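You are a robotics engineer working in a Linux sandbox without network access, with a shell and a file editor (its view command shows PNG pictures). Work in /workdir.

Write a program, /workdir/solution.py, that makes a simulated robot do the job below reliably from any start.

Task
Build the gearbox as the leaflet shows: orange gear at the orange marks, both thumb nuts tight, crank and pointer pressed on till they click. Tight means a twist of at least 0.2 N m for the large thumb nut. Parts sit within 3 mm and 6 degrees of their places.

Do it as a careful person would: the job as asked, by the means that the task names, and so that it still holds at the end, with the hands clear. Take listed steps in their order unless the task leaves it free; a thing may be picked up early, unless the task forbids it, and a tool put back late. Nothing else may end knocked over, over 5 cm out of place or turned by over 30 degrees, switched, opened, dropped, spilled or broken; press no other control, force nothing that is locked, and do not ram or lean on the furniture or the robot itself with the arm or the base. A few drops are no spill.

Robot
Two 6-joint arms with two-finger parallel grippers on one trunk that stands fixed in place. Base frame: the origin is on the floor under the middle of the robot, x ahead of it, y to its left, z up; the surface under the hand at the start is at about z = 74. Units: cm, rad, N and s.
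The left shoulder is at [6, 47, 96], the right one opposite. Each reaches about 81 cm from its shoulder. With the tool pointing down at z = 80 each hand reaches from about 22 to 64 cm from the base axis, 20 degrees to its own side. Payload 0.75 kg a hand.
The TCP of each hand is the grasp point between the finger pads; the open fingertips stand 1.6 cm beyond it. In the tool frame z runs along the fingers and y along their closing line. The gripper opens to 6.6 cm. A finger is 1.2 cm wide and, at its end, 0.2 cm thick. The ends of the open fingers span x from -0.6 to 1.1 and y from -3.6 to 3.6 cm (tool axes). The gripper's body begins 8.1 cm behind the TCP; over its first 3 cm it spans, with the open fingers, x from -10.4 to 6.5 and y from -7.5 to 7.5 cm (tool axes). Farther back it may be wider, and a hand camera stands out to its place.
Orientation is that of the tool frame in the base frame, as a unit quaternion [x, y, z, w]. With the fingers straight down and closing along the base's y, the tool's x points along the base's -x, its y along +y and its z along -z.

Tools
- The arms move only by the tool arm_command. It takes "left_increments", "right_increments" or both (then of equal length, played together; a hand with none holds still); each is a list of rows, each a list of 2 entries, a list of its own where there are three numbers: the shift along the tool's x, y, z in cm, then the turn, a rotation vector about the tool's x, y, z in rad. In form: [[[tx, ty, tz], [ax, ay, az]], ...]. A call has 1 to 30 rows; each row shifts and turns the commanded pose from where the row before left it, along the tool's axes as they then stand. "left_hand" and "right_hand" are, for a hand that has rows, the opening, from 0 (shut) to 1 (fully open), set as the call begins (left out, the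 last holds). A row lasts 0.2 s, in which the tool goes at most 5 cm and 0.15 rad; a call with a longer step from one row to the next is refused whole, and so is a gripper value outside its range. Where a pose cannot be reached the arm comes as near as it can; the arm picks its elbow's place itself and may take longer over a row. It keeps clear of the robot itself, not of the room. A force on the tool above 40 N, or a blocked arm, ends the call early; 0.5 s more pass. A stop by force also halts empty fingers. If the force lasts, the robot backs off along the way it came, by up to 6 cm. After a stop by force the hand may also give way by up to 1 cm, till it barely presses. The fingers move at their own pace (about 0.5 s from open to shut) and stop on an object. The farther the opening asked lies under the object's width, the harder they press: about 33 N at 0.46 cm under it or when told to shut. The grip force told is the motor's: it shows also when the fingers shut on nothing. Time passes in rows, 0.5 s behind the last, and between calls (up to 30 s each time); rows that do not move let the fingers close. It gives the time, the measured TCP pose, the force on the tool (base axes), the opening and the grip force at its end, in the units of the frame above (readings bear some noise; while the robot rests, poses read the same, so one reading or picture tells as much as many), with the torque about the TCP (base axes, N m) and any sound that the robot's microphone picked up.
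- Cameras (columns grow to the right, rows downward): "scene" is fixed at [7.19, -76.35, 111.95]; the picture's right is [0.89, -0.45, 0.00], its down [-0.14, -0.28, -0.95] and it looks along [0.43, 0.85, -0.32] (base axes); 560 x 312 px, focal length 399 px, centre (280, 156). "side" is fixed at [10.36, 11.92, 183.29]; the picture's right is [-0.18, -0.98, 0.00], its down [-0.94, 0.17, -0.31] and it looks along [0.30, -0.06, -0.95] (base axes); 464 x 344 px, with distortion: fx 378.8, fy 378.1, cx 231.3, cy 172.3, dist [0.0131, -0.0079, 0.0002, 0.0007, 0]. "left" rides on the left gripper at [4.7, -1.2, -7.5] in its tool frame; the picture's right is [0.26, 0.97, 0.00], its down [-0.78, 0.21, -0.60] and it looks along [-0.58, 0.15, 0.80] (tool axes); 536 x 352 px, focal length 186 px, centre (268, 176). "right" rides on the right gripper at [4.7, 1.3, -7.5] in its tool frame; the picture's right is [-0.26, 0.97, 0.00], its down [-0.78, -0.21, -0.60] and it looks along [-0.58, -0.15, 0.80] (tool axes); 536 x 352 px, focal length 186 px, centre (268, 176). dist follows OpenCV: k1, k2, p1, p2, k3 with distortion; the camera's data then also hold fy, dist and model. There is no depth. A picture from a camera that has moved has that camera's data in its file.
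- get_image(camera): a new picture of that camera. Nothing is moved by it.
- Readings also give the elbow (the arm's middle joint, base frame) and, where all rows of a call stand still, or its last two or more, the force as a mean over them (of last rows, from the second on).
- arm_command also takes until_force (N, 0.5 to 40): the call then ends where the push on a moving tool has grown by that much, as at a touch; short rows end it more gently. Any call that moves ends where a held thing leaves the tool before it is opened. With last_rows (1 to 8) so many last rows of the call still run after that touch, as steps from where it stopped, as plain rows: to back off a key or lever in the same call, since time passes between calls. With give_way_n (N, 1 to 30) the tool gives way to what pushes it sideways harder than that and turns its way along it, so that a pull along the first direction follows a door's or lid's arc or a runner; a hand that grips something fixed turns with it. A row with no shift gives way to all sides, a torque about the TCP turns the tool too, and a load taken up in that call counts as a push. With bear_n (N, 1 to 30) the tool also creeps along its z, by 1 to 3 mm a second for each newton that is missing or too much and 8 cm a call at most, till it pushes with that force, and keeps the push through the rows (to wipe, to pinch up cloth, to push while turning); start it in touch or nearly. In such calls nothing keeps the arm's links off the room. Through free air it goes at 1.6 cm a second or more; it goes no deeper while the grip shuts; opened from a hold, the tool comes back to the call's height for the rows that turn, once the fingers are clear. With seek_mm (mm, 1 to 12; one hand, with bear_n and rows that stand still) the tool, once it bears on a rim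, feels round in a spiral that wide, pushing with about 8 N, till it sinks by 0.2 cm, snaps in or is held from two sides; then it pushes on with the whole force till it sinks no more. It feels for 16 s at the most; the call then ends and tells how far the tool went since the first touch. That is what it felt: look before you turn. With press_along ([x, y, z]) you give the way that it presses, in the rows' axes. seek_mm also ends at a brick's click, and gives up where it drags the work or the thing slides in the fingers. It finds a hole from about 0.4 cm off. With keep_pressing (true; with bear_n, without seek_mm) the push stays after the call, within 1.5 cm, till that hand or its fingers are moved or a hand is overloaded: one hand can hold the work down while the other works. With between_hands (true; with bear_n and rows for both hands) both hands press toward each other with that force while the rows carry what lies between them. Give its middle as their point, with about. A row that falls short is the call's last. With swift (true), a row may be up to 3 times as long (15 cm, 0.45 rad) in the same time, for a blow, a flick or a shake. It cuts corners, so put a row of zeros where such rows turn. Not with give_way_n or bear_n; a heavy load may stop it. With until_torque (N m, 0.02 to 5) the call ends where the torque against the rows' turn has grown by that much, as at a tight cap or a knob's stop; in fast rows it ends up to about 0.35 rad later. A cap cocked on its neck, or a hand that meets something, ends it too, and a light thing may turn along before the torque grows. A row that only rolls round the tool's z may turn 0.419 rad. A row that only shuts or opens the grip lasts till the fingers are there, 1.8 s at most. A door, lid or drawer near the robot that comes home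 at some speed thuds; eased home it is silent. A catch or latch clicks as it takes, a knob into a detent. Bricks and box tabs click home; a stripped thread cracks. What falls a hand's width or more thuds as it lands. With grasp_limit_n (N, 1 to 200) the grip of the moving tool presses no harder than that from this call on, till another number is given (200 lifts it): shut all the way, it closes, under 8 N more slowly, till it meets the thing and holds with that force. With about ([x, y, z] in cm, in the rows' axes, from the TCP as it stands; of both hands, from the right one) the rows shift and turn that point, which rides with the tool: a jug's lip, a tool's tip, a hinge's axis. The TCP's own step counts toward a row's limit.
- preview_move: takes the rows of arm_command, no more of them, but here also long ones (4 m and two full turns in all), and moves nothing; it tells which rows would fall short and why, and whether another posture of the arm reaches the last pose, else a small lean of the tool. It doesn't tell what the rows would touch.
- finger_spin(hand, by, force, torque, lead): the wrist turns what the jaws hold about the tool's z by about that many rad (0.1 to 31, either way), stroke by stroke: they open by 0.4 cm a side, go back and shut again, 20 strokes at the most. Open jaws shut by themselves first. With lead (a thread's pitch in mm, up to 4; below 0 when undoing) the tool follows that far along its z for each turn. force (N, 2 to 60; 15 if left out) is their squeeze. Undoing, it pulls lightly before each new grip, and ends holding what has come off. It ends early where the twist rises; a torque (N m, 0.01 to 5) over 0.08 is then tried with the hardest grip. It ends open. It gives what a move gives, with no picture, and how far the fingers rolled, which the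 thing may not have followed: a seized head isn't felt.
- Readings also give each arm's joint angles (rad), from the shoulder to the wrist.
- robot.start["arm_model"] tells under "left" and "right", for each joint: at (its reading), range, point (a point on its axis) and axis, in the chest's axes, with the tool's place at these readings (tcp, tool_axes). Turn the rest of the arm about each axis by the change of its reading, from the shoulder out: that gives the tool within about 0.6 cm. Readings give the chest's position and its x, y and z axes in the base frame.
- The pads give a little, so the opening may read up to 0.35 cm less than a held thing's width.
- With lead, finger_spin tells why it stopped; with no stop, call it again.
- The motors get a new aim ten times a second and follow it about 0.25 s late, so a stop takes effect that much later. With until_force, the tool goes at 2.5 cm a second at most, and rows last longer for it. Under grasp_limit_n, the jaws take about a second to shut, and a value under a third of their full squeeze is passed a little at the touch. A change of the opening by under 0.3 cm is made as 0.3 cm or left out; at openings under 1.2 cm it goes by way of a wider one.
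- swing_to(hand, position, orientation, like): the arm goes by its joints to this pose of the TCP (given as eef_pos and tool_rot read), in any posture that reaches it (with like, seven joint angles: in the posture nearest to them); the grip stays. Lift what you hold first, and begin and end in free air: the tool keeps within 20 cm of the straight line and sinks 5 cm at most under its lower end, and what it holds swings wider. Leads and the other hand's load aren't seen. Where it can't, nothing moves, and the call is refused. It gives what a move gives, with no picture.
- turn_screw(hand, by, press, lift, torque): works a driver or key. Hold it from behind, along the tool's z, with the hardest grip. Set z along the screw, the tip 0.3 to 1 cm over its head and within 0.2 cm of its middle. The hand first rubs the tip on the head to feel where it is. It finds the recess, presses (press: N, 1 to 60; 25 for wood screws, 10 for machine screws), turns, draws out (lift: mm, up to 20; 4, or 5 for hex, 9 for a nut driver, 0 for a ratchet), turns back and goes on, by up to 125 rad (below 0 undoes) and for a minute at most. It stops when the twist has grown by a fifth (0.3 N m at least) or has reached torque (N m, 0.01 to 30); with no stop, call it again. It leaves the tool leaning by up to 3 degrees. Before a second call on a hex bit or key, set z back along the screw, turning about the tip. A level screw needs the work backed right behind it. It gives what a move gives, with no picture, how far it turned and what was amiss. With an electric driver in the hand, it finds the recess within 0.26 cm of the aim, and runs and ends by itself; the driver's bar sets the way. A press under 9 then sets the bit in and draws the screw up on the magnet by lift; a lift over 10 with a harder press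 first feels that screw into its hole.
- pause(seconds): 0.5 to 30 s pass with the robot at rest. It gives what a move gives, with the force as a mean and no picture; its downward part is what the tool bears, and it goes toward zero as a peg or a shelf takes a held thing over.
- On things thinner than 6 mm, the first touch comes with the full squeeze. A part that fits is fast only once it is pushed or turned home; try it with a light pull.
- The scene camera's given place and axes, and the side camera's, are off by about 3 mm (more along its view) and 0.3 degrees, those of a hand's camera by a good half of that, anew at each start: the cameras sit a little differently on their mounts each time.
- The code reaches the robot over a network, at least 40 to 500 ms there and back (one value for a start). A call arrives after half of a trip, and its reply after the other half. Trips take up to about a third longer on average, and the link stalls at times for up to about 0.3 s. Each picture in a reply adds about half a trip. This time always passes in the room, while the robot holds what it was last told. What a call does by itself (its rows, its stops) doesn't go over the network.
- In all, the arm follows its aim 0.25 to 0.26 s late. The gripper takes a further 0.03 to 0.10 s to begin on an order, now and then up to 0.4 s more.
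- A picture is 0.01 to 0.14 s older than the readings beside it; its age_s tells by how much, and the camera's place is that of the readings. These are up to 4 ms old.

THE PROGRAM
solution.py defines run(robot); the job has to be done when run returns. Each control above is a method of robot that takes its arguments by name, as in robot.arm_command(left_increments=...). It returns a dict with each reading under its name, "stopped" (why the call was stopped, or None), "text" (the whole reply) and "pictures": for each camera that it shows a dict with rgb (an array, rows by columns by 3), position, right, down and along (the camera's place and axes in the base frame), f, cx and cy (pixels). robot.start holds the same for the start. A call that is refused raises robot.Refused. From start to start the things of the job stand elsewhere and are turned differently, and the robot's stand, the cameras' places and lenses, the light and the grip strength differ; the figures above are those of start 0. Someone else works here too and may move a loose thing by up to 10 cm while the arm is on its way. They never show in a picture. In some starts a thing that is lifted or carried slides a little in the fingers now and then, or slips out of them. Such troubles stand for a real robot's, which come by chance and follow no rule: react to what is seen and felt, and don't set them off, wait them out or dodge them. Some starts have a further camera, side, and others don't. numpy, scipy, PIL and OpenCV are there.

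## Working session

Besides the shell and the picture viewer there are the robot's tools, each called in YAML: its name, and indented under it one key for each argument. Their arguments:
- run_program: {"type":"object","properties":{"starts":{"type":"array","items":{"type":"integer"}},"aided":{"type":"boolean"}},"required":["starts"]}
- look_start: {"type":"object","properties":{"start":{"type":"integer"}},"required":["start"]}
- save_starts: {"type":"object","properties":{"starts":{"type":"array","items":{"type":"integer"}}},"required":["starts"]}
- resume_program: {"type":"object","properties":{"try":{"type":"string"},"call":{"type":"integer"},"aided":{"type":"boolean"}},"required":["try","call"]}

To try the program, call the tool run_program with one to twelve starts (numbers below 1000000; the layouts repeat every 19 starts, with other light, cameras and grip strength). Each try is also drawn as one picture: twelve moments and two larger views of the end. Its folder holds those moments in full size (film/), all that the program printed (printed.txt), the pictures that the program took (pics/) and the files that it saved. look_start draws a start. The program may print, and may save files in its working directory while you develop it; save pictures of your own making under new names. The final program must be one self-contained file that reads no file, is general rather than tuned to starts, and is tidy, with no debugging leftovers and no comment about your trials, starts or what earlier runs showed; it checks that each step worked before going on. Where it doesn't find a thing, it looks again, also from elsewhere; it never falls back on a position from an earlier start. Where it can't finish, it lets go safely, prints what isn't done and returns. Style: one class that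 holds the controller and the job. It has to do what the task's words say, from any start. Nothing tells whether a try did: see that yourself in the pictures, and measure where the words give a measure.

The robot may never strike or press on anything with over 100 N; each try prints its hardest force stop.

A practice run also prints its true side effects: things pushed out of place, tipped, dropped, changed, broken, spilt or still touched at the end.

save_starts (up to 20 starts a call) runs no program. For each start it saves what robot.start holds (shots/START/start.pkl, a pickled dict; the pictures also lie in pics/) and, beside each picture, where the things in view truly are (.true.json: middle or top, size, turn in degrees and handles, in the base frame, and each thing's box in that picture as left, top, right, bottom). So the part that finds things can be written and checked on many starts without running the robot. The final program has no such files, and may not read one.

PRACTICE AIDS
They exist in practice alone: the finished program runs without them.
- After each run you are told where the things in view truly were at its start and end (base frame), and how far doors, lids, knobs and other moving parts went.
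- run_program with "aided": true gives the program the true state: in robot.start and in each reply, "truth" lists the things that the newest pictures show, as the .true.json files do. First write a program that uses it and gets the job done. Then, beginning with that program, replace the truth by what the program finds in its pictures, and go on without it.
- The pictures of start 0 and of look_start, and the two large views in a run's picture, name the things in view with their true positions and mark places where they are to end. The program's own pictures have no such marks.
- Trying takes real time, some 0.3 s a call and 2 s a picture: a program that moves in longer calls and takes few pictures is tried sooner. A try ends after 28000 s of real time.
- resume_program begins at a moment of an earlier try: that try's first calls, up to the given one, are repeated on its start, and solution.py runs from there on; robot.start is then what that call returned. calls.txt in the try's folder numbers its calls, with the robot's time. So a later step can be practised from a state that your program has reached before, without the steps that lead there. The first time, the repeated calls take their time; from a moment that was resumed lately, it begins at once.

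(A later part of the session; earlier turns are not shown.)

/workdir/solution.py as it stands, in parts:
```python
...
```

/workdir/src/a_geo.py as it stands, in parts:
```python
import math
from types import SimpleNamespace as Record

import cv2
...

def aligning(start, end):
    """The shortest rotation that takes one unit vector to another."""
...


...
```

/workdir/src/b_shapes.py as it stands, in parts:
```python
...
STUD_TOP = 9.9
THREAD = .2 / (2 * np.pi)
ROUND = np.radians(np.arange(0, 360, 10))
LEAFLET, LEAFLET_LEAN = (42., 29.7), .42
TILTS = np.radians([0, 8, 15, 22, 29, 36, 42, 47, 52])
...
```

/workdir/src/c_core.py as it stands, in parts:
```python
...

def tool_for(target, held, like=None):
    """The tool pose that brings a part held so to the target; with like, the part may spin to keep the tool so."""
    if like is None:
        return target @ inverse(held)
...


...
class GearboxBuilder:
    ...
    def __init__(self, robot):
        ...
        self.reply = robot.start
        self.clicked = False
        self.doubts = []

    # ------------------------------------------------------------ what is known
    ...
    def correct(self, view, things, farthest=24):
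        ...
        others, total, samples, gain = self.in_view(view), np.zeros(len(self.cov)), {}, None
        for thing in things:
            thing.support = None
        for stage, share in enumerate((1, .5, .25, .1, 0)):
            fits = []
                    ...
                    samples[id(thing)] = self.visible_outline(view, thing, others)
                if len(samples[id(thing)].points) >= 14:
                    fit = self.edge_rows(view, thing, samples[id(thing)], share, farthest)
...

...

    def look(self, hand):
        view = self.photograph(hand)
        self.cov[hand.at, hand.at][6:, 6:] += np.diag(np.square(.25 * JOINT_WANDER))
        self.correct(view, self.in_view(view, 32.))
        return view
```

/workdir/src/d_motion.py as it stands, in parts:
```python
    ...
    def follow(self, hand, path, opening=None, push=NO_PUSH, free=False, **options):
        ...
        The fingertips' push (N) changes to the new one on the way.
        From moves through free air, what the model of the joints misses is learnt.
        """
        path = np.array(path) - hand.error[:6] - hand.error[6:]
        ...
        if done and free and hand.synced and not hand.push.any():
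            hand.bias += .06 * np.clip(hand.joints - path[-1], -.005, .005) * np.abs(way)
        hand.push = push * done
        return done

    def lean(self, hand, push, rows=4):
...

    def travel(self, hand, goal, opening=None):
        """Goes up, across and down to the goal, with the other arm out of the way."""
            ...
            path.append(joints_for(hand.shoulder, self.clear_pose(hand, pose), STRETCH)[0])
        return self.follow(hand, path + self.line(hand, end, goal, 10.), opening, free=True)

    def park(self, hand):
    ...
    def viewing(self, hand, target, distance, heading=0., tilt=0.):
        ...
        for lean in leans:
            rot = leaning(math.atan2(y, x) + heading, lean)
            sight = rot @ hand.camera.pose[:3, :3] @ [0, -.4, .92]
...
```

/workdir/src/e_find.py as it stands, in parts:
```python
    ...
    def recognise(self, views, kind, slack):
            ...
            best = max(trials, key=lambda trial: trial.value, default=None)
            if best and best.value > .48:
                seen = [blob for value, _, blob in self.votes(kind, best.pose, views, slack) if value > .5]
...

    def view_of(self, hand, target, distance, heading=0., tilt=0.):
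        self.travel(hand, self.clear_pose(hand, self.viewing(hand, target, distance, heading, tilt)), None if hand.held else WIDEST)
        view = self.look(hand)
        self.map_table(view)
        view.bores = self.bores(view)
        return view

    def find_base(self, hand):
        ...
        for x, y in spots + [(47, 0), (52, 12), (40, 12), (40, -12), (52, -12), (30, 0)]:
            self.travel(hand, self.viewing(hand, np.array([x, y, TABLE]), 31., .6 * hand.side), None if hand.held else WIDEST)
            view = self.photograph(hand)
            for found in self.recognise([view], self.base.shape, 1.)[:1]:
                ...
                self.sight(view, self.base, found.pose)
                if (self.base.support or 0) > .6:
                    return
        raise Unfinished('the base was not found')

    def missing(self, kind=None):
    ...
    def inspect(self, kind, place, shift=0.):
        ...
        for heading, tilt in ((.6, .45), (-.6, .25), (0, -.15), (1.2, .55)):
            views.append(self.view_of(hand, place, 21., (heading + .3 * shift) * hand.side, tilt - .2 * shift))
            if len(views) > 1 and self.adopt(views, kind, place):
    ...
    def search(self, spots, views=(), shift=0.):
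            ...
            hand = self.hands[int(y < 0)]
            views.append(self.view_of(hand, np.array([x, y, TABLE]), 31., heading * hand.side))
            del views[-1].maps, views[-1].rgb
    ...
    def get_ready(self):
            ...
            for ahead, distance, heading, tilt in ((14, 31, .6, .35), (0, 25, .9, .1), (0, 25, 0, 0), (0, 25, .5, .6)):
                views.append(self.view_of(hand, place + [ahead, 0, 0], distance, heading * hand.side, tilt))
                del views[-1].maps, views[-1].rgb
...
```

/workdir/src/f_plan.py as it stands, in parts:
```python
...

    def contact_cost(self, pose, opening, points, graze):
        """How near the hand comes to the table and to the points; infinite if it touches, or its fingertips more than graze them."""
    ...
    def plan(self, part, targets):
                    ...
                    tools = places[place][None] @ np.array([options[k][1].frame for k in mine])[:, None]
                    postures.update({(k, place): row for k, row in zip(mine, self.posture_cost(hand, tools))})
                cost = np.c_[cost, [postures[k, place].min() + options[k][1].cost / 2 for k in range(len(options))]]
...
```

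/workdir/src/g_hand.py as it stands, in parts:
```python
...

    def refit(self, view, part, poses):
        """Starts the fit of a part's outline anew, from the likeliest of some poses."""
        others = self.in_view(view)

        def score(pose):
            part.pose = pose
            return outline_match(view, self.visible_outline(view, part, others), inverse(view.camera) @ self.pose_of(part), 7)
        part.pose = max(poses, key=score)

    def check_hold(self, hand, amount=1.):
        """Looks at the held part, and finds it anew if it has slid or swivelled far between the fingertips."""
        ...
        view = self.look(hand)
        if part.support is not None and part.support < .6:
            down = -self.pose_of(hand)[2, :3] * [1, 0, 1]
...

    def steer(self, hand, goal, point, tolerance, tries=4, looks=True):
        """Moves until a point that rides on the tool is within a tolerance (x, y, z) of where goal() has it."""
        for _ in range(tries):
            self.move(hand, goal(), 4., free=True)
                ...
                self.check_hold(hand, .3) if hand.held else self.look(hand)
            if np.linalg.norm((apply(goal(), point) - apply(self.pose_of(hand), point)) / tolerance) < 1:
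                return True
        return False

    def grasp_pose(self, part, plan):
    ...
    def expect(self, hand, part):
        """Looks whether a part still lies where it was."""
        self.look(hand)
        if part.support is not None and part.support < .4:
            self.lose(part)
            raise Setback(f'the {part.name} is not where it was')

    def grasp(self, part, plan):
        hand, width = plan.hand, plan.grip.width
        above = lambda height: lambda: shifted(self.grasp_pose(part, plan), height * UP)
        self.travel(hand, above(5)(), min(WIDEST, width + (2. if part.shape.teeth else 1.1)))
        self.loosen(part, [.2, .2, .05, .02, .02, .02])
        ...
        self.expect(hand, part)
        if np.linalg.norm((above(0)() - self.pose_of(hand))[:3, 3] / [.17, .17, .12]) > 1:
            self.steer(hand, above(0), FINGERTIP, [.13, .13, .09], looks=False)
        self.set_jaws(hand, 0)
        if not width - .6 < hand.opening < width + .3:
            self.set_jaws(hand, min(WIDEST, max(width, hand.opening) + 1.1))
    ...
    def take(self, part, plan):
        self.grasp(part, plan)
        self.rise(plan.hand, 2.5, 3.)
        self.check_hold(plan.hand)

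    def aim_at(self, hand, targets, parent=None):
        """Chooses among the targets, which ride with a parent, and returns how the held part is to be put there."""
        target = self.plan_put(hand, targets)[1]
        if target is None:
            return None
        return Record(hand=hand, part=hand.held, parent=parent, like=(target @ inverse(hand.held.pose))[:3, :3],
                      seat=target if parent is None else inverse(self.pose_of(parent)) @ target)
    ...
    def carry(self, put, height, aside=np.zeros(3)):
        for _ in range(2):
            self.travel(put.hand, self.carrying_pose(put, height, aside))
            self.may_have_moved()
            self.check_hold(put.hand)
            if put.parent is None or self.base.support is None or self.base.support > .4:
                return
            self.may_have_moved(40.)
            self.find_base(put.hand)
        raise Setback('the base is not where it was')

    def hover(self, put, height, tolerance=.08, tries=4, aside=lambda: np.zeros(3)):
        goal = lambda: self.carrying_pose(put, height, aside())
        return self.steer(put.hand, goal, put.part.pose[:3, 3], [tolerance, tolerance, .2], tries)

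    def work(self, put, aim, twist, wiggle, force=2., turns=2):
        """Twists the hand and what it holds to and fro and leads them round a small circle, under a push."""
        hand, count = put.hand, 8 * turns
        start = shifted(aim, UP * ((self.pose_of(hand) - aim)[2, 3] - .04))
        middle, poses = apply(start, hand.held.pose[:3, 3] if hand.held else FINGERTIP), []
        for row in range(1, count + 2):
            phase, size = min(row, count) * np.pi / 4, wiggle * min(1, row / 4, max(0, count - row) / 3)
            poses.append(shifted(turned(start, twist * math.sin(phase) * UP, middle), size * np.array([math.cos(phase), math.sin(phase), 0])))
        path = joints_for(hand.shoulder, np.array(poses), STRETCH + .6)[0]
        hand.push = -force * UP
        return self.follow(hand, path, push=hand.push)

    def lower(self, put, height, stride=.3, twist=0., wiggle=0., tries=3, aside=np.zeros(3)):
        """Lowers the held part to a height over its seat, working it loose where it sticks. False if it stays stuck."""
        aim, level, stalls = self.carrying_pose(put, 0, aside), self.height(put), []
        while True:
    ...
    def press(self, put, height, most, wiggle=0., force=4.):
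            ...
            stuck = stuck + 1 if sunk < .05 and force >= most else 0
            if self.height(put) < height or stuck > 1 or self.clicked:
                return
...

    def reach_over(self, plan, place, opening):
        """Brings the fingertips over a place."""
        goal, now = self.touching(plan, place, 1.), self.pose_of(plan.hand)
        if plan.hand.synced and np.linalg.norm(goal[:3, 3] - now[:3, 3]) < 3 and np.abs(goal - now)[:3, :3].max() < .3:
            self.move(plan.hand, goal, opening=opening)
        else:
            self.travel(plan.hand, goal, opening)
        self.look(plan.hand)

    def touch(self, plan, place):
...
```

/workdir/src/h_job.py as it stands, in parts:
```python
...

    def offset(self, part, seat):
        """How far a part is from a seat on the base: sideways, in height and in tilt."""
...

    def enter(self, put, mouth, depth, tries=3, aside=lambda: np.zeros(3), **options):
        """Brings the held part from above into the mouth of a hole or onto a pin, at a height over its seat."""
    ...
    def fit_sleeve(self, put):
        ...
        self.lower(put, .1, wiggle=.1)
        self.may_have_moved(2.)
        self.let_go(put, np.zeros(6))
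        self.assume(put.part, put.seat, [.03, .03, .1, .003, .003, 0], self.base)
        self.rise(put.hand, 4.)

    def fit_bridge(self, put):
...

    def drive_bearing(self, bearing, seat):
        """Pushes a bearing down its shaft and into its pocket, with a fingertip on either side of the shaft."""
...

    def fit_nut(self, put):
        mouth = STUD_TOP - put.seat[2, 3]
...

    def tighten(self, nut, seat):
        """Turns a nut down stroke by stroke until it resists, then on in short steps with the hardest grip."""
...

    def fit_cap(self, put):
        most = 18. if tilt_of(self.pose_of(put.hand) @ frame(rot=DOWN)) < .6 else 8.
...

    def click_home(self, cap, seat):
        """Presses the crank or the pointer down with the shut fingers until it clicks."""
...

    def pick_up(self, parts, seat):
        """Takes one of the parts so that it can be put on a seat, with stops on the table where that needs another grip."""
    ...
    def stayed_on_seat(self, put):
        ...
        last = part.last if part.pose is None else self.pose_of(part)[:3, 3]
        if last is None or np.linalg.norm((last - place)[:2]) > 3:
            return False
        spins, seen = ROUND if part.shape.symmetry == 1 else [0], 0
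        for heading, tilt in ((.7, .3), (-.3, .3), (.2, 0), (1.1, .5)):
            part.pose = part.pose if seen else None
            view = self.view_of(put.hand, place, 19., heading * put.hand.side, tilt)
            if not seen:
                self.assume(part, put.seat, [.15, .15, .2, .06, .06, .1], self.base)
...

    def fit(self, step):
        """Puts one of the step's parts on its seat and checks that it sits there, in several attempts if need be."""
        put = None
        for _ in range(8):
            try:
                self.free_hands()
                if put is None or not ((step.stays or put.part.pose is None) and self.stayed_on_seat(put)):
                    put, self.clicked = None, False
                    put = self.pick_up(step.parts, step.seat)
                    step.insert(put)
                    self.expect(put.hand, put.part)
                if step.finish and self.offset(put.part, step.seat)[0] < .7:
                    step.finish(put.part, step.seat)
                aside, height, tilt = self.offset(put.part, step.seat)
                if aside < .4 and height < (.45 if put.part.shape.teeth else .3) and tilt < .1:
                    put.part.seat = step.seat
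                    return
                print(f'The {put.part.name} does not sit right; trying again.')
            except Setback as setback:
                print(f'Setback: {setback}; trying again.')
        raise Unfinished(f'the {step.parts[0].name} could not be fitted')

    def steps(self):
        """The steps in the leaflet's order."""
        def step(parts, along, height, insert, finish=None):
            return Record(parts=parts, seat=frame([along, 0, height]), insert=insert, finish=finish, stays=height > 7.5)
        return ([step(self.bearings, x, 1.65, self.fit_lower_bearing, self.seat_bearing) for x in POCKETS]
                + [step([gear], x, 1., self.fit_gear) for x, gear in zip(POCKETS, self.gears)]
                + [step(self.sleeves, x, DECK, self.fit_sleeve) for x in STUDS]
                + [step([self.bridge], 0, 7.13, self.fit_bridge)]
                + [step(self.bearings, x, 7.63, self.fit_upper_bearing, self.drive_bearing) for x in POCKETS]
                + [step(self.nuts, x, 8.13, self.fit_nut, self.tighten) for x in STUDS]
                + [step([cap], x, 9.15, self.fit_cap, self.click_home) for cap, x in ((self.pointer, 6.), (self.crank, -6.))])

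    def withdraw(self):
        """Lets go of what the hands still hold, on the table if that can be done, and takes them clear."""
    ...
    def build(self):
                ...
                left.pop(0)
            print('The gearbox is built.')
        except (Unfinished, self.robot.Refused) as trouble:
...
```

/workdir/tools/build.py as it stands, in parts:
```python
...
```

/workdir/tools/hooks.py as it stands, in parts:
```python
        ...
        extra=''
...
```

```bash
cd /workdir; cp -r src /workdir/src_bak_$(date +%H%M); cd tools; cat sub.py; python - <<'E'
from sub import sub
# ---- core
sub('c_core.py','''        self.clicked = False
        self.doubts = []
''','''        self.clicked = False
        self.takes, self.shunned, self.doubts = [], [], []
''')
sub('c_core.py','''        for thing in things:
            thing.support = None
        for stage''','''        for thing in self.parts:
            thing.support = None
        for stage''')
sub('c_core.py','''                if len(samples[id(thing)].points) >= 14:''','''                if len(samples[id(thing)].points) >= (40 if thing is self.base else 14):''')
sub('c_core.py','''    def look(self, hand):
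        view = self.photograph(hand)
        self.cov[hand.at, hand.at][6:, 6:] += np.diag(np.square(.25 * JOINT_WANDER))
        self.correct(view, self.in_view(view, 32.))
        return view
''','''    def refit(self, view, part, poses, margin=0.):
        """Starts the fit of a part's outline from the likeliest of some poses. True if that beats the first by a margin."""
        others, scores = self.in_view(view), []
        for part.pose in poses:
            scores.append(outline_match(view, self.visible_outline(view, part, others), inverse(view.camera) @ self.pose_of(part), 7))
        best = np.argmax(scores) if max(scores) > scores[0] + margin else 0
        part.pose = poses[best]
        return best > 0

    def look(self, hand):
        """Corrects the filter by a new picture; the base and the bridge are sought farther off where they fit badly."""
        view = self.photograph(hand)
        self.cov[hand.at, hand.at][6:, 6:] += np.diag(np.square(.25 * JOINT_WANDER))
        self.correct(view, self.in_view(view, 32.))
        for part, level, shifts, sigmas in ((self.base, .45, BASE_SHIFTS, [.2, .2, 0, 0, 0, .02]),
                                            (self.bridge, .7, BRIDGE_SHIFTS, [.2, .2, .2, 0, 0, .02])):
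            if part.seat is None and unseen(part, level) and self.refit(view, part, part.pose @ shifts, .1):
                self.loosen(part, sigmas)
                self.correct(view, self.in_view(view, 32.))
        return view
''')
sub('c_core.py','''

def tool_for(''','''BASE_SHIFTS = np.array([frame([.4 * x, .4 * y, 0], about_z(.03 * angle)) for x, y, angle in product((0, -1, 1, -2, 2), repeat=3)])
BRIDGE_SHIFTS = np.array([frame([x, 0, 0]) for x in np.r_[0, np.arange(-3, 3.1, .3)]])
SIDES = ((.7, .3), (-.3, .3), (.2, 0), (1.1, .5))


def unseen(part, level=.4):
    """Whether the last picture should have shown a part and didn't."""
    return part.support is not None and part.support < level


def tool_for(''')
sub('a_geo.py','import math\n','import math\nfrom itertools import product\n')
sub('a_geo.py','''def aligning(start, end):''','''def unit(vector):
    return vector / np.linalg.norm(vector, axis=-1, keepdims=True)


def aligning(start, end):''')
sub('g_hand.py','''    def refit(self, view, part, poses):
        """Starts the fit of a part's outline anew, from the likeliest of some poses."""
        others = self.in_view(view)

        def score(pose):
            part.pose = pose
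            return outline_match(view, self.visible_outline(view, part, others), inverse(view.camera) @ self.pose_of(part), 7)
        part.pose = max(poses, key=score)

''','')
# ---- motion
sub('d_motion.py','''        From moves through free air, what the model of the joints misses is learnt.
''','''        From moves through free air, what the model of the joints misses is learnt, and a command gone astray is noticed.
''')
sub('d_motion.py','''            hand.bias += .06 * np.clip(hand.joints - path[-1], -.005, .005) * np.abs(way)
''','''            hand.bias += .06 * np.clip(hand.joints - path[-1], -.005, .005) * np.abs(way)
            miss = inverse(links(hand.shoulder, path[-1])[0]) @ links(hand.shoulder, hand.joints)[0]
            hand.synced = np.linalg.norm(miss[:3, 3]) < .8 and np.linalg.norm(turn_vector(miss[:3, :3])) < .028
''')
sub('d_motion.py','''    def travel(self, hand, goal, opening=None):''','''    def travel(self, hand, goal, opening=None, tries=2):''')
sub('d_motion.py','''        return self.follow(hand, path + self.line(hand, end, goal, 10.), opening, free=True)
''','''        done = self.follow(hand, path + self.line(hand, end, goal, 10.), opening, free=True)
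        return done if hand.synced or not done or tries == 1 else self.travel(hand, goal, opening, tries - 1)
''')
# ---- finding
sub('e_find.py','''        self.travel(hand, self.clear_pose(hand, self.viewing(hand, target, distance, heading, tilt)), None if hand.held else WIDEST)
        view = self.look(hand)
        self.map_table(view)
        view.bores = self.bores(view)
        return view
''','''        for _ in range(2):
            self.face(hand, target, distance, heading, tilt)
            view = self.look(hand)
            if not self.base_moved(hand):
                break
        self.map_table(view)
        view.bores = self.bores(view)
        return view

    def look_again(self, hand, part):
        """Looks at a part on the base from another side, which tells its height from its distance."""
        place = self.pose_of(part)[:3, 3]
        sight = lambda pose: unit(apply(pose, hand.camera.pose[:3, 3]) - place)
        before = sight(self.pose_of(hand))
        ray = before @ self.pose_of(self.base)[:3, :3]
        self.cov[part.at, part.at][:3, :3] += np.outer(ray, ray) * .3 ** 2
        self.view_of(hand, place, 17., *min(SIDES, key=lambda side: sight(self.viewing(hand, place, 17., *side)) @ before))

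    def base_moved(self, hand):
        """Makes sure of the base if the last picture didn't show it where it was, and tells whether that was needed."""
        if not unseen(self.base):
            return False
        self.face(hand, self.base.pose[:3, 3], 28., .4)
        self.look(hand)
        if unseen(self.base, .55):
            self.may_have_moved(40.)
            self.find_base(hand)
        return True
''')
sub('e_find.py','''    def view_of(self, hand,''','''    def face(self, hand, target, distance, heading=0., tilt=0.):
        self.travel(hand, self.clear_pose(hand, self.viewing(hand, target, distance, heading, tilt)), None if hand.held else WIDEST)

    def view_of(self, hand,''')
sub('e_find.py','''            self.travel(hand, self.viewing(hand, np.array([x, y, TABLE]), 31., .6 * hand.side), None if hand.held else WIDEST)
''','''            self.face(hand, np.array([x, y, TABLE]), 31., .6)
''')
sub('d_motion.py','''            rot = leaning(math.atan2(y, x) + heading, lean)''','''            rot = leaning(math.atan2(y, x) + heading * hand.side, lean)''')
sub('e_find.py','''(heading + .3 * shift) * hand.side, tilt''','''heading + .3 * shift, tilt''')
sub('e_find.py','''31., heading * hand.side))''','''31., heading))''')
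sub('e_find.py','''distance, heading * hand.side, tilt))''','''distance, heading, tilt))''')
# ---- plan
sub('f_plan.py','''                    postures.update({(k, place): row for k, row in zip(mine, self.posture_cost(hand, tools))})''',
'''                    costs = self.posture_cost(hand, tools) + self.shun_cost(tools) * (place == 0)
                    postures.update({(k, place): row for k, row in zip(mine, costs)})''')
sub('f_plan.py','''    def contact_cost(self,''','''    def shun_cost(self, poses):
        """What it costs that tool poses are like those of grips that came to nothing."""
        return sum(1.2 * np.exp(4 * ((poses[..., :3, :3] * rot).sum((-2, -1)) - 3)) for rot in self.shunned)

    def contact_cost(self,''')
E
grep -n "hand.side" ../src/*.py
```

```text
def sub(f,a,b,n=1):
    f='/workdir/src/'+f if '/' not in f else f
    s=open(f).read(); assert s.count(a)>=1,(f,a); assert n==0 or s.count(a)==1,('many',f,a); open(f,'w').write(s.replace(a,b))
../src/d_motion.py:133:        hand.parked = self.travel(hand, frame([hand.shoulder[0] + 24, hand.side * 44, TABLE + 24], leaning(-.15 * hand.side, 0)))
../src/d_motion.py:140:            rot = leaning(math.atan2(y, x) + heading * hand.side, lean)
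../src/h_job.py:269:            view = self.view_of(put.hand, place, 19., heading * put.hand.side, tilt)
```

```bash
cd /workdir/tools; python - <<'E'
from sub import sub
sub('c_core.py','''        for thing in self.parts:
            thing.support = None
        for stage''','''        for thing in things:
            thing.support = None
        for stage''')
sub('c_core.py','''        self.cov[hand.at, hand.at][6:, 6:] += np.diag(np.square(.25 * JOINT_WANDER))
''','''        self.cov[hand.at, hand.at][6:, 6:] += np.diag(np.square(.25 * JOINT_WANDER))
        for part in self.parts:
            part.support = None
''')
sub('g_hand.py','if part.support is not None and part.support < .6:','if unseen(part, .6):')
sub('g_hand.py','''    def steer(self, hand, goal, point, tolerance, tries=4, looks=True):
        """Moves until a point that rides on the tool is within a tolerance (x, y, z) of where goal() has it."""
''','''    def arrived(self, hand, goal, point, tolerance):
        """Whether a point that rides on the tool is within a tolerance (x, y, z) of where goal() has it."""
        return np.linalg.norm((apply(goal(), point) - apply(self.pose_of(hand), point)) / tolerance) < 1

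    def steer(self, hand, goal, point, tolerance, tries=4, looks=True):
''')
sub('g_hand.py','''            if np.linalg.norm((apply(goal(), point) - apply(self.pose_of(hand), point)) / tolerance) < 1:
                return True
        return False
''','''            if self.arrived(hand, goal, point, tolerance):
                return
''')
sub('g_hand.py','''        """Looks whether a part still lies where it was."""
        self.look(hand)
        if part.support is not None and part.support < .4:
            self.lose(part)
            raise Setback(f'the {part.name} is not where it was')
''','''        self.look(hand)
        self.confirm(part)

    def confirm(self, part):
        """Gives up a part that the last picture didn't show where it was, and those of its kind that went with it."""
        if unseen(part) and not (part.shape.colour == 'dark' and part.parent is self.base):
            for other in self.parts:
                if other.shape is part.shape and other.seat is None and unseen(other):
                    self.lose(other)
            raise Setback(f'the {part.name} is not where it was')
''')
sub('g_hand.py','''        self.travel(hand, above(5)(), min''','''        self.takes.append(plan.take[:3, :3])
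        self.travel(hand, above(5)(), min''')
sub('g_hand.py','''        if np.linalg.norm((above(0)() - self.pose_of(hand))[:3, 3] / [.17, .17, .12]) > 1:
            self.steer(hand, above(0), FINGERTIP, [.13, .13, .09], looks=False)
        self.set_jaws(hand, 0)
''','''        if not self.arrived(hand, above(0), FINGERTIP, [.17, .17, .12]):
            self.steer(hand, above(0), FINGERTIP, [.13, .13, .09], looks=False)
        if not self.arrived(hand, above(0), FINGERTIP, [.6, .6, .45]):
            raise Setback(f'the fingers did not get to the {part.name}')
        self.set_jaws(hand, 0)
''')
sub('g_hand.py','''        self.grasp(part, plan)
        self.rise(plan.hand, 2.5, 3.)
        self.check_hold(plan.hand)
''','''        self.grasp(part, plan)
        hand, start, parent = plan.hand, self.pose_of(plan.hand), None
        self.rise(hand, 2.5, 3.)
        if self.pose_of(hand)[2, 3] < start[2, 3] + 1.2:
            self.move(hand, start)
            self.let_go(Record(hand=hand, part=part, parent=None), [.1, .1, .1, .04, .04, .04])
            self.may_have_moved(2.)
            raise Setback(f'the {part.name} is stuck')
        self.check_hold(hand)
''')
sub('g_hand.py','hand, start, parent = plan.hand, self.pose_of(plan.hand), None','hand, start = plan.hand, self.pose_of(plan.hand)')
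sub('g_hand.py','''            if put.parent is None or self.base.support is None or self.base.support > .4:
                return
            self.may_have_moved(40.)
            self.find_base(put.hand)
        raise Setback('the base is not where it was')
''','''            if put.parent is None or not self.base_moved(put.hand):
                return
        self.travel(put.hand, self.carrying_pose(put, height, aside))
''')
sub('g_hand.py','''        return self.steer(put.hand, goal,''','''        self.steer(put.hand, goal,''')
sub('g_hand.py','''                self.look(hand)
            if self.height(put) > .35:''','''                self.look(hand)
                if unseen(put.part, .3):
                    return
            if self.height(put) > .35:''')
sub('g_hand.py','''            if self.height(put) < height or stuck > 1 or self.clicked:''','''            if self.height(put) < height + .17 * (sunk < .05 and force > 18) or stuck > 1 or self.clicked:''')
sub('g_hand.py','''    def reach_over(self, plan, place, opening):
        """Brings the fingertips over a place."""
        goal, now = self.touching(plan, place, 1.), self.pose_of(plan.hand)
''','''    def reach_over(self, put, plan, place, opening):
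        """Brings the fingertips over a place on a part."""
        put.hand = plan.hand
        goal, now = self.touching(plan, place, 1.), self.pose_of(plan.hand)
''')
sub('g_hand.py','''            self.travel(plan.hand, goal, opening)
        self.look(plan.hand)
''','''            self.travel(plan.hand, goal, opening)
        self.expect(plan.hand, put.part)
''')
# ---- job
s=open('/workdir/src/h_job.py').read()
def between(a,b): i=s.index(a); return s[i:s.index(b,i)]
sub('h_job.py',between('    def offset(','    def enter('),'''    def offset(self, put):
        """How far a part is from its seat on the base: sideways, in height and in tilt."""
        pose = inverse(self.seat_of(put)) @ self.pose_of(put.part)
        return np.linalg.norm(pose[:2, 3]), pose[2, 3], tilt_of(pose)

    def sits(self, put, slack):
        """Whether a part is down on its seat, within a slack in cm; in doubt it is looked at from another side as well."""
        def near():
            aside, height, tilt = self.offset(put)
            return aside < slack + .05 and height < slack and tilt < min(.1, .03 + slack / 4)
        if not near() and self.height(put) < 1.1 and not put.part.shape.colour == 'dark':
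            self.look_again(put.hand, put.part)
            self.confirm(put.part)
        return near()

''')
sub('h_job.py','''        self.may_have_moved(2.)
        self.let_go(put, np.zeros(6))
        self.assume(put.part, put.seat,''','''        self.may_have_moved(2.)
        if self.offset(put)[0] > .7 or self.height(put) > 2.5:
            raise Setback('the sleeve did not go down its stud')
        self.let_go(put, np.zeros(6))
        self.assume(put.part, put.seat,''')
sub('h_job.py',between('    def drive_bearing(','    def fit_nut('),'''    def drive_bearing(self, put):
        """Pushes a bearing down its shaft and into its pocket, with a fingertip on either side of the shaft."""
        bearing = put.part
        for attempt in range(5):
            if self.sits(put, .12 + .03 * attempt) if attempt else self.height(put) < .1:
                return
            plan = self.plan_press(shifted(self.seat_of(put), self.height(put) * UP), .8)
            hand, across = plan.hand, np.cross(plan.like[:, 1], UP)
            high_side = across * np.clip(-4 * self.pose_of(bearing)[:3, 2] @ across, -.4, .4) * (attempt > 0)
            top = lambda: apply(self.pose_of(bearing), [0, 0, .8]) + high_side
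            self.reach_over(put, plan, top(), 1.3)
            self.touch(plan, top)
            self.attach(bearing, hand, np.zeros(6))
            self.press(put, .03, 26., .12 + .04 * attempt, 12. + 3 * attempt)
            self.lean(hand, NO_PUSH)
            self.attach(bearing, self.base, [.08, .08, .15, .04, .04, 0])
            self.may_lean(put.seat)
            self.rise(hand, .5)
            self.move(hand, shifted(self.pose_of(hand), .8 * UP), opening=3.6)
            self.expect(hand, bearing)

    def seat_bearing(self, put):
        """Presses a bearing down with both fingertips, on one side of its bore and then the other, until it sits level."""
        bearing = put.part
        for attempt in range(4):
            if self.sits(put, .13 + .03 * attempt) or self.offset(put)[0] > .25 and self.height(put) > .45:
                return
            plan = self.plan_press(self.seat_of(put), .8)
            across = np.cross(plan.like[:, 1], UP)
            top = lambda side: apply(self.pose_of(bearing), [0, 0, .8]) + .5 * side * across
            first = 1 if self.pose_of(bearing)[:3, 2] @ across < 0 else -1
            self.reach_over(put, plan, top(first), 1.4)
            for side in (first, -first):
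                self.tamp(plan, lambda: top(side), [7. + 4 * attempt], .1 + .04 * attempt)
                self.loosen(bearing, [.03, .03, .1, .04, .04, 0])
            self.move(plan.hand, shifted(self.pose_of(plan.hand), .8 * UP), opening=3.6)
            self.expect(plan.hand, bearing)

''')
sub('h_job.py',between('    def tighten(','    def fit_cap('),'''    def tighten(self, put):
        """Turns a nut down stroke by stroke until it resists, then on in short steps with the hardest grip."""
        nut, seat = put.part, frame(put.seat[:3, 3])
        plan = self.plan_strokes(nut, seat)
        put.hand = hand = plan.hand
        opening, idle, resisted = plan.grip.width + 1.1, [.07], 0

        def at(angle, height=.15):
            middle = np.r_[nut.pose[:2, 3], seat[2, 3] + height - THREAD * angle]
            return self.pose_of(self.base) @ frame(middle, about_z(-plan.first - angle)) @ plan.grip.frame

        def arc(start, end, step):
            angles = np.linspace(start, end, int(abs(end - start) / step) + 2)[1:]
            return joints_for(hand.shoulder, np.array([at(angle) for angle in angles]), STRETCH + .6)[0]

        for stroke in range(int(70 / plan.sweep)):
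            if not stroke or not hand.synced:
                self.travel(hand, at(0, 2.5), opening)
            self.may_have_moved(.5)
            self.loosen(nut, [.02, .02, .08, 0, 0, 0])
            self.expect(hand, nut)
            if not self.arrived(hand, lambda: at(0), FINGERTIP, [.2, .2, .2]):
                self.steer(hand, lambda: at(0), FINGERTIP, [.2, .2, .2], 3)
            self.set_jaws(hand, 0)
            twists = []
            if resisted % 2:
                for angle in np.arange(1, 6) * .08:
                    self.follow(hand, arc(angle - .08, angle, .04), push=-3 * UP)
                    twists.append(hand.twist - np.median(idle))
                    if twists[-1] > .5:
                        break
                resisted += 1
            elif self.follow(hand, arc(0, plan.sweep, .135), push=-1.5 * UP, until_torque=.15):
                angle = plan.sweep
                idle.append(hand.twist)
                nut.pose = shifted(nut.pose, -UP * min(THREAD * angle, max(0, self.height(put))))
            else:
                resisted += 1
            self.set_jaws(hand, opening)
            if twists and (np.mean(twists[-4:]) > TIGHT + .02 or resisted == 6):
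                self.doubts += ['a thumb nut resists, but the fingers slip on it early'] * (resisted == 6)
                self.rise(hand, 3.)
                self.expect(hand, nut)
                return
            if hand.synced:
                self.follow(hand, arc(angle, 0, .14))
        raise Setback('the thumb nut did not get tight')

''')
sub('b_shapes.py','THREAD = .2 / (2 * np.pi)\n','THREAD = .2 / (2 * np.pi)\nTIGHT = .2\n')
sub('h_job.py',between('    def click_home(','    def pick_up('),'''    def click_home(self, put):
        """Presses the crank or the pointer down with the shut fingers until it clicks."""
        cap = put.part
        for attempt in range(3):
            if self.clicked and self.sits(put, .24 + .03 * attempt):
                return
            plan = self.plan_press(shifted(self.seat_of(put), .4 * UP), 1.6)
            top = lambda: apply(self.pose_of(cap), [0, 0, 1.6])
            self.reach_over(put, plan, top(), 0)
            self.tamp(plan, top, [12.] if self.clicked else np.arange(10., 27 + 4 * attempt, 4), .05 * attempt)
            self.loosen(cap, [.03, .03, .3, .03, .03, .1])
            self.move(plan.hand, shifted(self.pose_of(plan.hand), 2 * UP))
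            self.set_jaws(plan.hand, 3.6)
            self.expect(plan.hand, cap)
        if not self.clicked:
            self.doubts.append(f'the {cap.name} was not heard to click')

''')
sub('h_job.py','''        for heading, tilt in ((.7, .3), (-.3, .3), (.2, 0), (1.1, .5)):
            part.pose = part.pose if seen else None
            view = self.view_of(put.hand, place, 19., heading * put.hand.side, tilt)
''','''        for side in SIDES:
            part.pose = part.pose if seen else None
            view = self.view_of(put.hand, self.seat_of(put)[:3, 3], 19., *side)
''')
sub('h_job.py',between('    def fit(self, step):','    def withdraw('),'''    def fit(self, step):
        """Puts one of the step's parts on its seat and checks that it sits there, in several attempts if need be."""
        put, self.takes = None, []
        for attempt in range(8):
            self.shunned = list(self.takes)
            try:
                self.free_hands()
                pressable = lambda: step.finish and self.offset(put)[0] < step.catch + .05 * attempt
                if not (put and self.stayed_on_seat(put) and (pressable() or self.sits(put, step.slack))):
                    put, self.clicked = self.pick_up(step.parts, step.seat), False
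                    step.insert(put)
                    self.expect(put.hand, put.part)
                if step.finish and self.offset(put)[0] < .9:
                    step.finish(put)
                if self.sits(put, step.slack):
                    put.part.seat = step.seat
                    return
                print(f'The {put.part.name} does not sit right; trying again.')
            except Setback as setback:
                print(f'Setback: {setback}; trying again.')
        raise Unfinished(f'the {step.parts[0].name} could not be fitted')

    def steps(self):
        """The steps in the leaflet's order. A part that is within its step's catch of the seat's axis is not taken off again."""
        def step(parts, along, height, insert, finish=None, catch=.8, slack=.3):
            return Record(parts=parts, seat=frame([along, 0, height]), insert=insert, finish=finish, catch=catch, slack=slack)
        return ([step(self.bearings, x, 1.65, self.fit_lower_bearing, self.seat_bearing, .2) for x in POCKETS]
                + [step([gear], x, 1., self.fit_gear, slack=.4) for x, gear in zip(POCKETS, self.gears)]
                + [step(self.sleeves, x, DECK, self.fit_sleeve) for x in STUDS]
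                + [step([self.bridge], 0, 7.13, self.fit_bridge)]
                + [step(self.bearings, x, 7.63, self.fit_upper_bearing, self.drive_bearing) for x in POCKETS]
                + [step(self.nuts, x, 8.13, self.fit_nut, self.tighten) for x in STUDS]
                + [step([cap], x, 9.15, self.fit_cap, self.click_home) for cap, x in ((self.pointer, 6.), (self.crank, -6.))])

''')
sub('h_job.py','''            print('The gearbox is built.')
''','''            print('The gearbox is built.', *(f'In doubt: {doubt}.' for doubt in self.doubts))
''')
E
grep -n "offset(" ../src/*.py
```

```text
../src/h_job.py:4:    def offset(self, put):
../src/h_job.py:12:            aside, height, tilt = self.offset(put)
../src/h_job.py:78:        if self.offset(put)[0] > .7 or self.height(put) > 2.5:
../src/h_job.py:152:            if self.sits(put, .13 + .03 * attempt) or self.offset(put)[0] > .25 and self.height(put) > .45:
../src/h_job.py:310:                pressable = lambda: step.finish and self.offset(put)[0] < step.catch + .05 * attempt
../src/h_job.py:315:                if step.finish and self.offset(put)[0] < .9:
```

```bash
cd /workdir/tools; grep -c "look" ../runs/035_start81/log.txt; grep -E "look.*bear:0" ../runs/035_start81/log.txt | cut -c1-90 | head; python - <<'E'
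from sub import sub
sub('h_job.py','''            self.set_jaws(hand, 0)
            twists = []
''','''            self.shut_on(hand, nut, plan.grip.width)
            twists = []
''')
sub('h_job.py','''                angle = plan.sweep
                idle.append(hand.twist)
''','''                angle, resisted = plan.sweep, 0
                idle.append(hand.twist)
''')
sub('g_hand.py','''        self.set_jaws(hand, 0)
        if not width - .6 < hand.opening < width + .3:
            self.set_jaws(hand, min(WIDEST, max(width, hand.opening) + 1.1))
            self.rise(hand, 3.)
            self.lose(part)
            raise Setback(f'the fingers missed the {part.name}')
''','''        self.shut_on(hand, part, width)
''')
sub('g_hand.py','''    def grasp(self, part, plan):''','''    def shut_on(self, hand, part, width):
        self.set_jaws(hand, 0)
        if not width - .6 < hand.opening < width + .3:
            self.set_jaws(hand, min(WIDEST, max(width, hand.opening) + 1.1))
            self.rise(hand, 3.)
            self.lose(part)
            raise Setback(f'the fingers missed the {part.name}')

    def grasp(self, part, plan):''')
sub('h_job.py','''        if last is None or np.linalg.norm((last - place)[:2]) > 3:''','''        if last is None or np.linalg.norm((last - place)[:2]) > (3 if part.pose is None else 1.2):''')
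H='/workdir/tools/hooks.py'
sub(H,'''    def refit(s,view,part,poses):
        a=part.pose; super().refit(view,part,poses); s.log('  REFIT',part.name,(part.pose-a)[:3,3].round(2),np.degrees(turn_vector(part.pose[:3,:3]@a[:3,:3].T)).round())
''','''    def refit(s,view,part,poses,margin=0.):
        a=part.pose; r=super().refit(view,part,poses,margin)
        if r: s.log('  REFIT',part.name,(part.pose-a)[:3,3].round(2),np.degrees(turn_vector(part.pose[:3,:3]@a[:3,:3].T)).round())
        return r
    def look_again(s,hand,part):
        s.tell(part,'DOUBT'); super().look_again(hand,part); s.tell(part,'AGAIN')
    def base_moved(s,hand):
        a=s.base.pose.copy(); r=super().base_moved(hand)
        if r: s.log('BASEMOVED',(s.base.pose-a)[:2,3].round(2),np.degrees(turn_vector(s.base.pose[:3,:3]@a[:3,:3].T))[2].round(1),s.base.support)
        return r
''')
sub(H,'''    def seat_bearing(s,b,seat): s.tell(b,'BEFORE SEAT'); super().seat_bearing(b,seat)
    def drive_bearing(s,b,seat): s.tell(b,'BEFORE SEAT'); super().drive_bearing(b,seat)
''','''    def seat_bearing(s,put): s.tell(put.part,'BEFORE SEAT'); super().seat_bearing(put)
    def drive_bearing(s,put): s.tell(put.part,'BEFORE SEAT'); super().drive_bearing(put)
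''')
sub(H,'''        e=hand.error[:6]+hand.error[6:]; r=super().follow(hand,path,opening,**o)
''','''        e=hand.error[:6]+hand.error[6:]; was=hand.synced; r=super().follow(hand,path,opening,**o)
''')
sub(H,'''        extra=''
        part=hand.held''','''        extra=''
        if r and was and not hand.synced: s.log('DESYNC',hand.name,round(float(np.linalg.norm(turn_vector((inverse(goal)@at)[:3,:3]))),3),round(float(np.linalg.norm((at-goal)[:3,3])),2))
        part=hand.held''')
sub(H,'''            extra+=f' twist {hand.twist} dq6 {(joints_for(hand.shoulder,hand.command)[0]-hand.joints)[5]:.3f} open {hand.opening}'
            if len(path)<5:
                s.keep(s.robot.get_image(camera=hand.name)); s.ncall+=1; t=s.true_of(s.nut); bt=s.true_of(s.base)
                extra+=f' nut {t and (t["yaw"],t["centre"])} base {bt and bt["yaw"]}'
''','''            extra+=f' twist {hand.twist} open {hand.opening} grip {s.reply[hand.name+"_grasp_force"]}'
''')
E
cat > /workdir/tools/dev_full.py <<'E'
import sys; sys.path.insert(0,'/workdir/tools')
from hooks import *
def run(robot):
    b=Dev(robot); b.get_ready(); b.report(); b.save('s0'); b.run_steps(UNTIL)
    b.withdraw(); b.log('END',b.doubts)
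UNTIL=99
E
python -c "
import build; m=build.module(); print('ok')"; ls ../runs/029_start84/pics | sed -n '1p;2p;$p'; ls ../runs/029_start84/pics | grep 1107; cat ../runs/029_start84/pics/1107*right.json | head -c 900
```

```text
112
[562 1021s]   look l bear:0.7
[570 1031s]   look l brid:0.7 bear:0.7
[573 1036s]   look l brid:0.6 bear:0.7
[576 1040s]   look l brid:0.7 bear:0.7
[579 1044s]   look l brid:0.7 bear:0.7
[582 1048s]   look l bear:0.7
[797 1378s]   look r bear:0.9
ok
000_left.json
000_left.png
994_left.pngcat: '../runs/029_start84/pics/1107*right.json': No such file or directory
```

```bash
cd /workdir/tools; ls ../runs/029_start84/pics | sort -n | sed -n '9,20p' | tr '\n' ' '; ls ../runs/029_start84/pics | sort -n | tail -2; f=$(ls ../runs/029_start84/pics/*.json | grep -v true | sed -n 30p); head -c 700 $f; grep -c get_image ../runs/029_start84/calls.txt; cat insp.py | head -30
```

```text
004_left.json 004_left.png 007_right.json 007_right.png 010_right.json 010_right.png 012_right.json 012_right.png 015_right.json 015_right.png 017_right.json 017_right.png 1291_scene.json
1291_scene.png
{"position": [50.24, -45.48, 104.25], "right": [0.5844, 0.8111, -0.0245], "down": [0.6547, -0.4534, 0.6048], "along": [0.4794, -0.3695, -0.796], "f": 185.8, "cx": 268.0, "cy": 176.0, "age_s": 0.025}381
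from hooks import *
def loadi(f):
    d=pickle.load(open(f,'rb')); b=GearboxBuilder.__new__(GearboxBuilder); b.__dict__.update(pickle.loads(d['state']))
    fresh={'sleeve':sleeve_shape(),'crank':crank_shape(),'pointer':pointer_shape(),'thumb nut':nut_shape(),'bearing':bearing_shape(),'bridge':bridge_shape()}
    for c,*m in (('orange', 10, 1.68, 9.3, False), ('blue', 22, 1.74, 7.7, True),('yellow', 22, 2.74, 7.7, True), ('green', 22, 3.74, 9.3, False)): fresh[c+' gear']=gear_shape(c,*m)
    for p in b.parts:
        if p.name in fresh: p.shape=fresh[p.name]
    V=[unpack(b,v) for v in d['views']]; [setattr(v,'bores',b.bores(v)) for v in V]; d['kind']=fresh.get(d.get('name')); return d,b,V
def tile(b,v,kind,place,pose=None,size=170,span=2.6):
    c=apply(inverse(v.camera),place); px=project(v,c[None])[0]
    w=max(span*max(kind.radius,2.2)*v.f/c[2],30); M=np.c_[np.eye(2)*size/w,size/2-px*size/w]
    im=cv2.warpAffine((255*np.clip(v.rgb[...,::-1]/255,0,1)**.8).astype(np.uint8),M,(size,size))
    ms=v.masks[kind.colour]; m=cv2.warpAffine((sum(x.astype(np.uint8) for x in ms)*(240//len(ms))).astype(np.uint8),M,(size,size),flags=0)
    dr=np.zeros_like(m) if pose is None else cv2.warpAffine((paint(v,kind.looks,inverse(v.camera)@pose,v.free.shape)==COLOURS.index(kind.colour)).astype(np.uint8)*255,M,(size,size),flags=0)
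    u=cv2.warpAffine((~v.usable).astype(np.uint8)*150,M,(size,size),flags=0)
    return np.hstack([im,np.dstack([u,m,dr])])
def files(pattern='02[78]*'): return sorted(glob.glob(f'/workdir/runs/{pattern}/insp/*.pkl'))
def find(start,name,xy):
    for f in files(f'0*_start{start}'):
        d=pickle.load(open(f,'rb'))
        if d['name'].startswith(name) and np.linalg.norm(d['place'][:2]-xy)<1.5: return f
if __name__=='__main__':
    rows=[]
    for a in sys.argv[1:]:
        s,name,x,y=a.split(','); d,b,V=loadi(find(s,name,np.array([float(x),float(y)]))); kind=d['kind']
        F=b.recognise(V,kind,.4); near=[f for f in F if np.linalg.norm((f.centre-d['place'])[:2])<4]
        print(a,[(f.centre.round(1),round(f.value,2),f.views,round(np.degrees(tilt_of(f.pose))),f.rests) for f in near],[len(v.blobs) for v in V],[(t['centre'],t['tilt']) for t in d['truth'] if np.linalg.norm(np.subtract(t['centre'],d['place'])[:2])<3.5])
        if near: print('   votes',[[(round(x[0],2),x[1]) for x in b.votes(kind,near[0].pose,[v],.4)] for v in V])
        T=[tile(b,v,kind,d['place'],near[0].pose if near else None) for v in V]; T+=[np.zeros_like(T[0])]*(3-len(T)); rows.append(np.hstack(T))
    cv2.imwrite('/workdir/view/a.png',np.vstack(rows))
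```

```bash
cd /workdir/tools; cat > t_base.py <<'E'
from hooks import *
import json
def load(run,snap):
    b=GearboxBuilder.__new__(GearboxBuilder); b.__dict__.update(pickle.load(open(f'/workdir/runs/{run}/{snap}.pkl','rb'))); return b
def shot(b,f):
    J=json.load(open(f)); J['rgb']=cv2.imread(f[:-4]+'png')[...,::-1]; hand=b.hands['right' in f.split('/')[-1]]
    cam=frame(J['position'],Rotation.from_matrix(np.array([J[k] for k in('right','down','along')]).T).as_matrix())
    if not hasattr(hand,'nominal'):
        s=1 if hand.name=='left' else -1
        hand.nominal=frame([4.7,-1.2*s,-7.5],Rotation.from_matrix(np.array([[.26*s,.97,0],[-.78,.21*s,-.6],[-.58,.15*s,.8]]).T).as_matrix())
    b.set_joints(hand,joints_for(hand.shoulder,cam@inverse(hand.nominal))[0]); hand.opening=6.6
    b.robot=Fake(None); b.robot.pic=J; return hand
if __name__=='__main__':
    ims=[];names=[]
    for run,snap,lo in (('029_start84','s12',750),('029_start85','s11',700),('029_start78','s11',700),('029_start79','s17',1450)):
        F=[f for f in sorted(glob.glob(f'/workdir/runs/{run}/pics/*t.json'),key=lambda f:int(f.split('/')[-1].split('_')[0])) if int(f.split('/')[-1].split('_')[0])>lo and 'true' not in f]
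        b=load(run,snap); good=[]
        for f in F:
            J=json.load(open(f)); d=b.base.pose[:3,3]-J['position']; n=np.linalg.norm(d)
            if 26<n<36 and d@J['along']/n>.8 and d@J['down']<0: good.append(f)
        for f in good[::max(1,len(good)//3)][:3]:
            b=load(run,snap); hand=shot(b,f); b.base.pose=b.base.pose@frame([3,4,0],about_z(.3)); b.may_have_moved(40); v=b.photograph(hand); t=time.time(); R=b.recognise([v],b.base.shape,1.)
            if R: b.sight(v,b.base,R[0].pose)
            print(run,f[-15:],[round(r.value,2) for r in R],b.base.support,round(time.time()-t,1)); ims.append(overlay(b,v,[b.base],1)); names.append(f[-15:])
    cv2.imwrite('/workdir/view/a.png',sheet(ims,3,.85,names))
E
python t_base.py
```

```text
029_start84 s/754_left.json [] 0.896551724137931 0.2
029_start84 1169_right.json [np.float64(0.71)] 0.5378151260504201 0.2
029_start84 /1231_left.json [np.float64(0.58)] 0.5483870967741935 0.5
029_start85 /736_right.json [np.float64(0.52)] 0.990990990990991 0.4
029_start85 /1073_left.json [] 0.9911504424778761 0.5
029_start85 /1245_left.json [np.float64(0.5)] 0.9814814814814815 0.4
029_start78 s/930_left.json [np.float64(0.51)] 0.8113207547169812 0.6
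029_start78 /1159_left.json [] 0.990990990990991 0.1
029_start78 /1178_left.json [np.float64(0.6)] 0.2972972972972973 0.5
```

View /workdir/view/a.png

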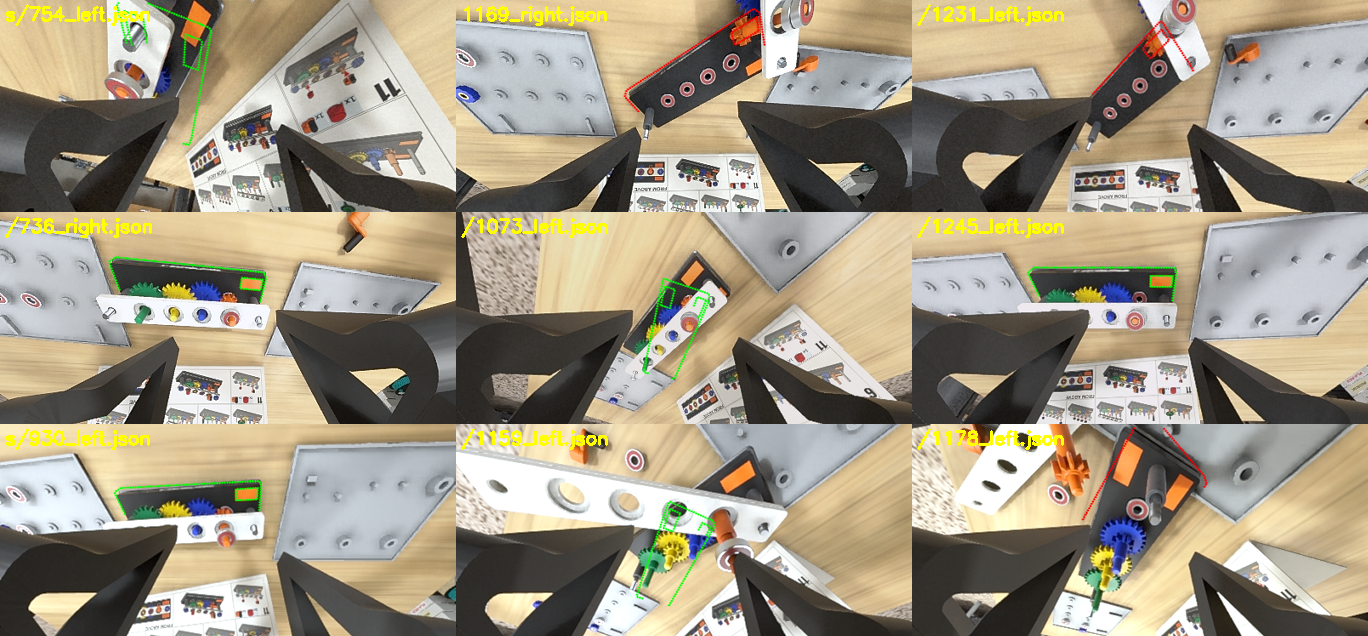

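```bash
cd /workdir/tools; python - <<'E'
from sub import sub
sub('e_find.py','''            if best and best.value > .48:''','''            if best and best.value > (.38 if kind is self.base.shape else .48):''')
sub('e_find.py','''                if (self.base.support or 0) > .6:
                    return
''','''                if (self.base.support or 0) > .6:
                    return
                self.may_have_moved(40.)
''')
E
python t_base.py | cut -c1-80; sed 's/UNTIL=99/UNTIL=11/' dev_full.py > ../solution.py
```

```text
029_start84 s/754_left.json [] 0.896551724137931 0.1
029_start84 1169_right.json [np.float64(0.71)] 0.5378151260504201 0.2
029_start84 /1231_left.json [np.float64(0.58)] 0.5483870967741935 0.5
029_start85 /736_right.json [np.float64(0.52)] 0.990990990990991 0.4
029_start85 /1073_left.json [np.float64(0.42)] 0.2542372881355932 0.5
029_start85 /1245_left.json [np.float64(0.5)] 0.9814814814814815 0.3
029_start78 s/930_left.json [np.float64(0.51)] 0.8113207547169812 0.5
029_start78 /1159_left.json [] 0.990990990990991 0.1
029_start78 /1178_left.json [np.float64(0.6)] 0.2972972972972973 0.5
```

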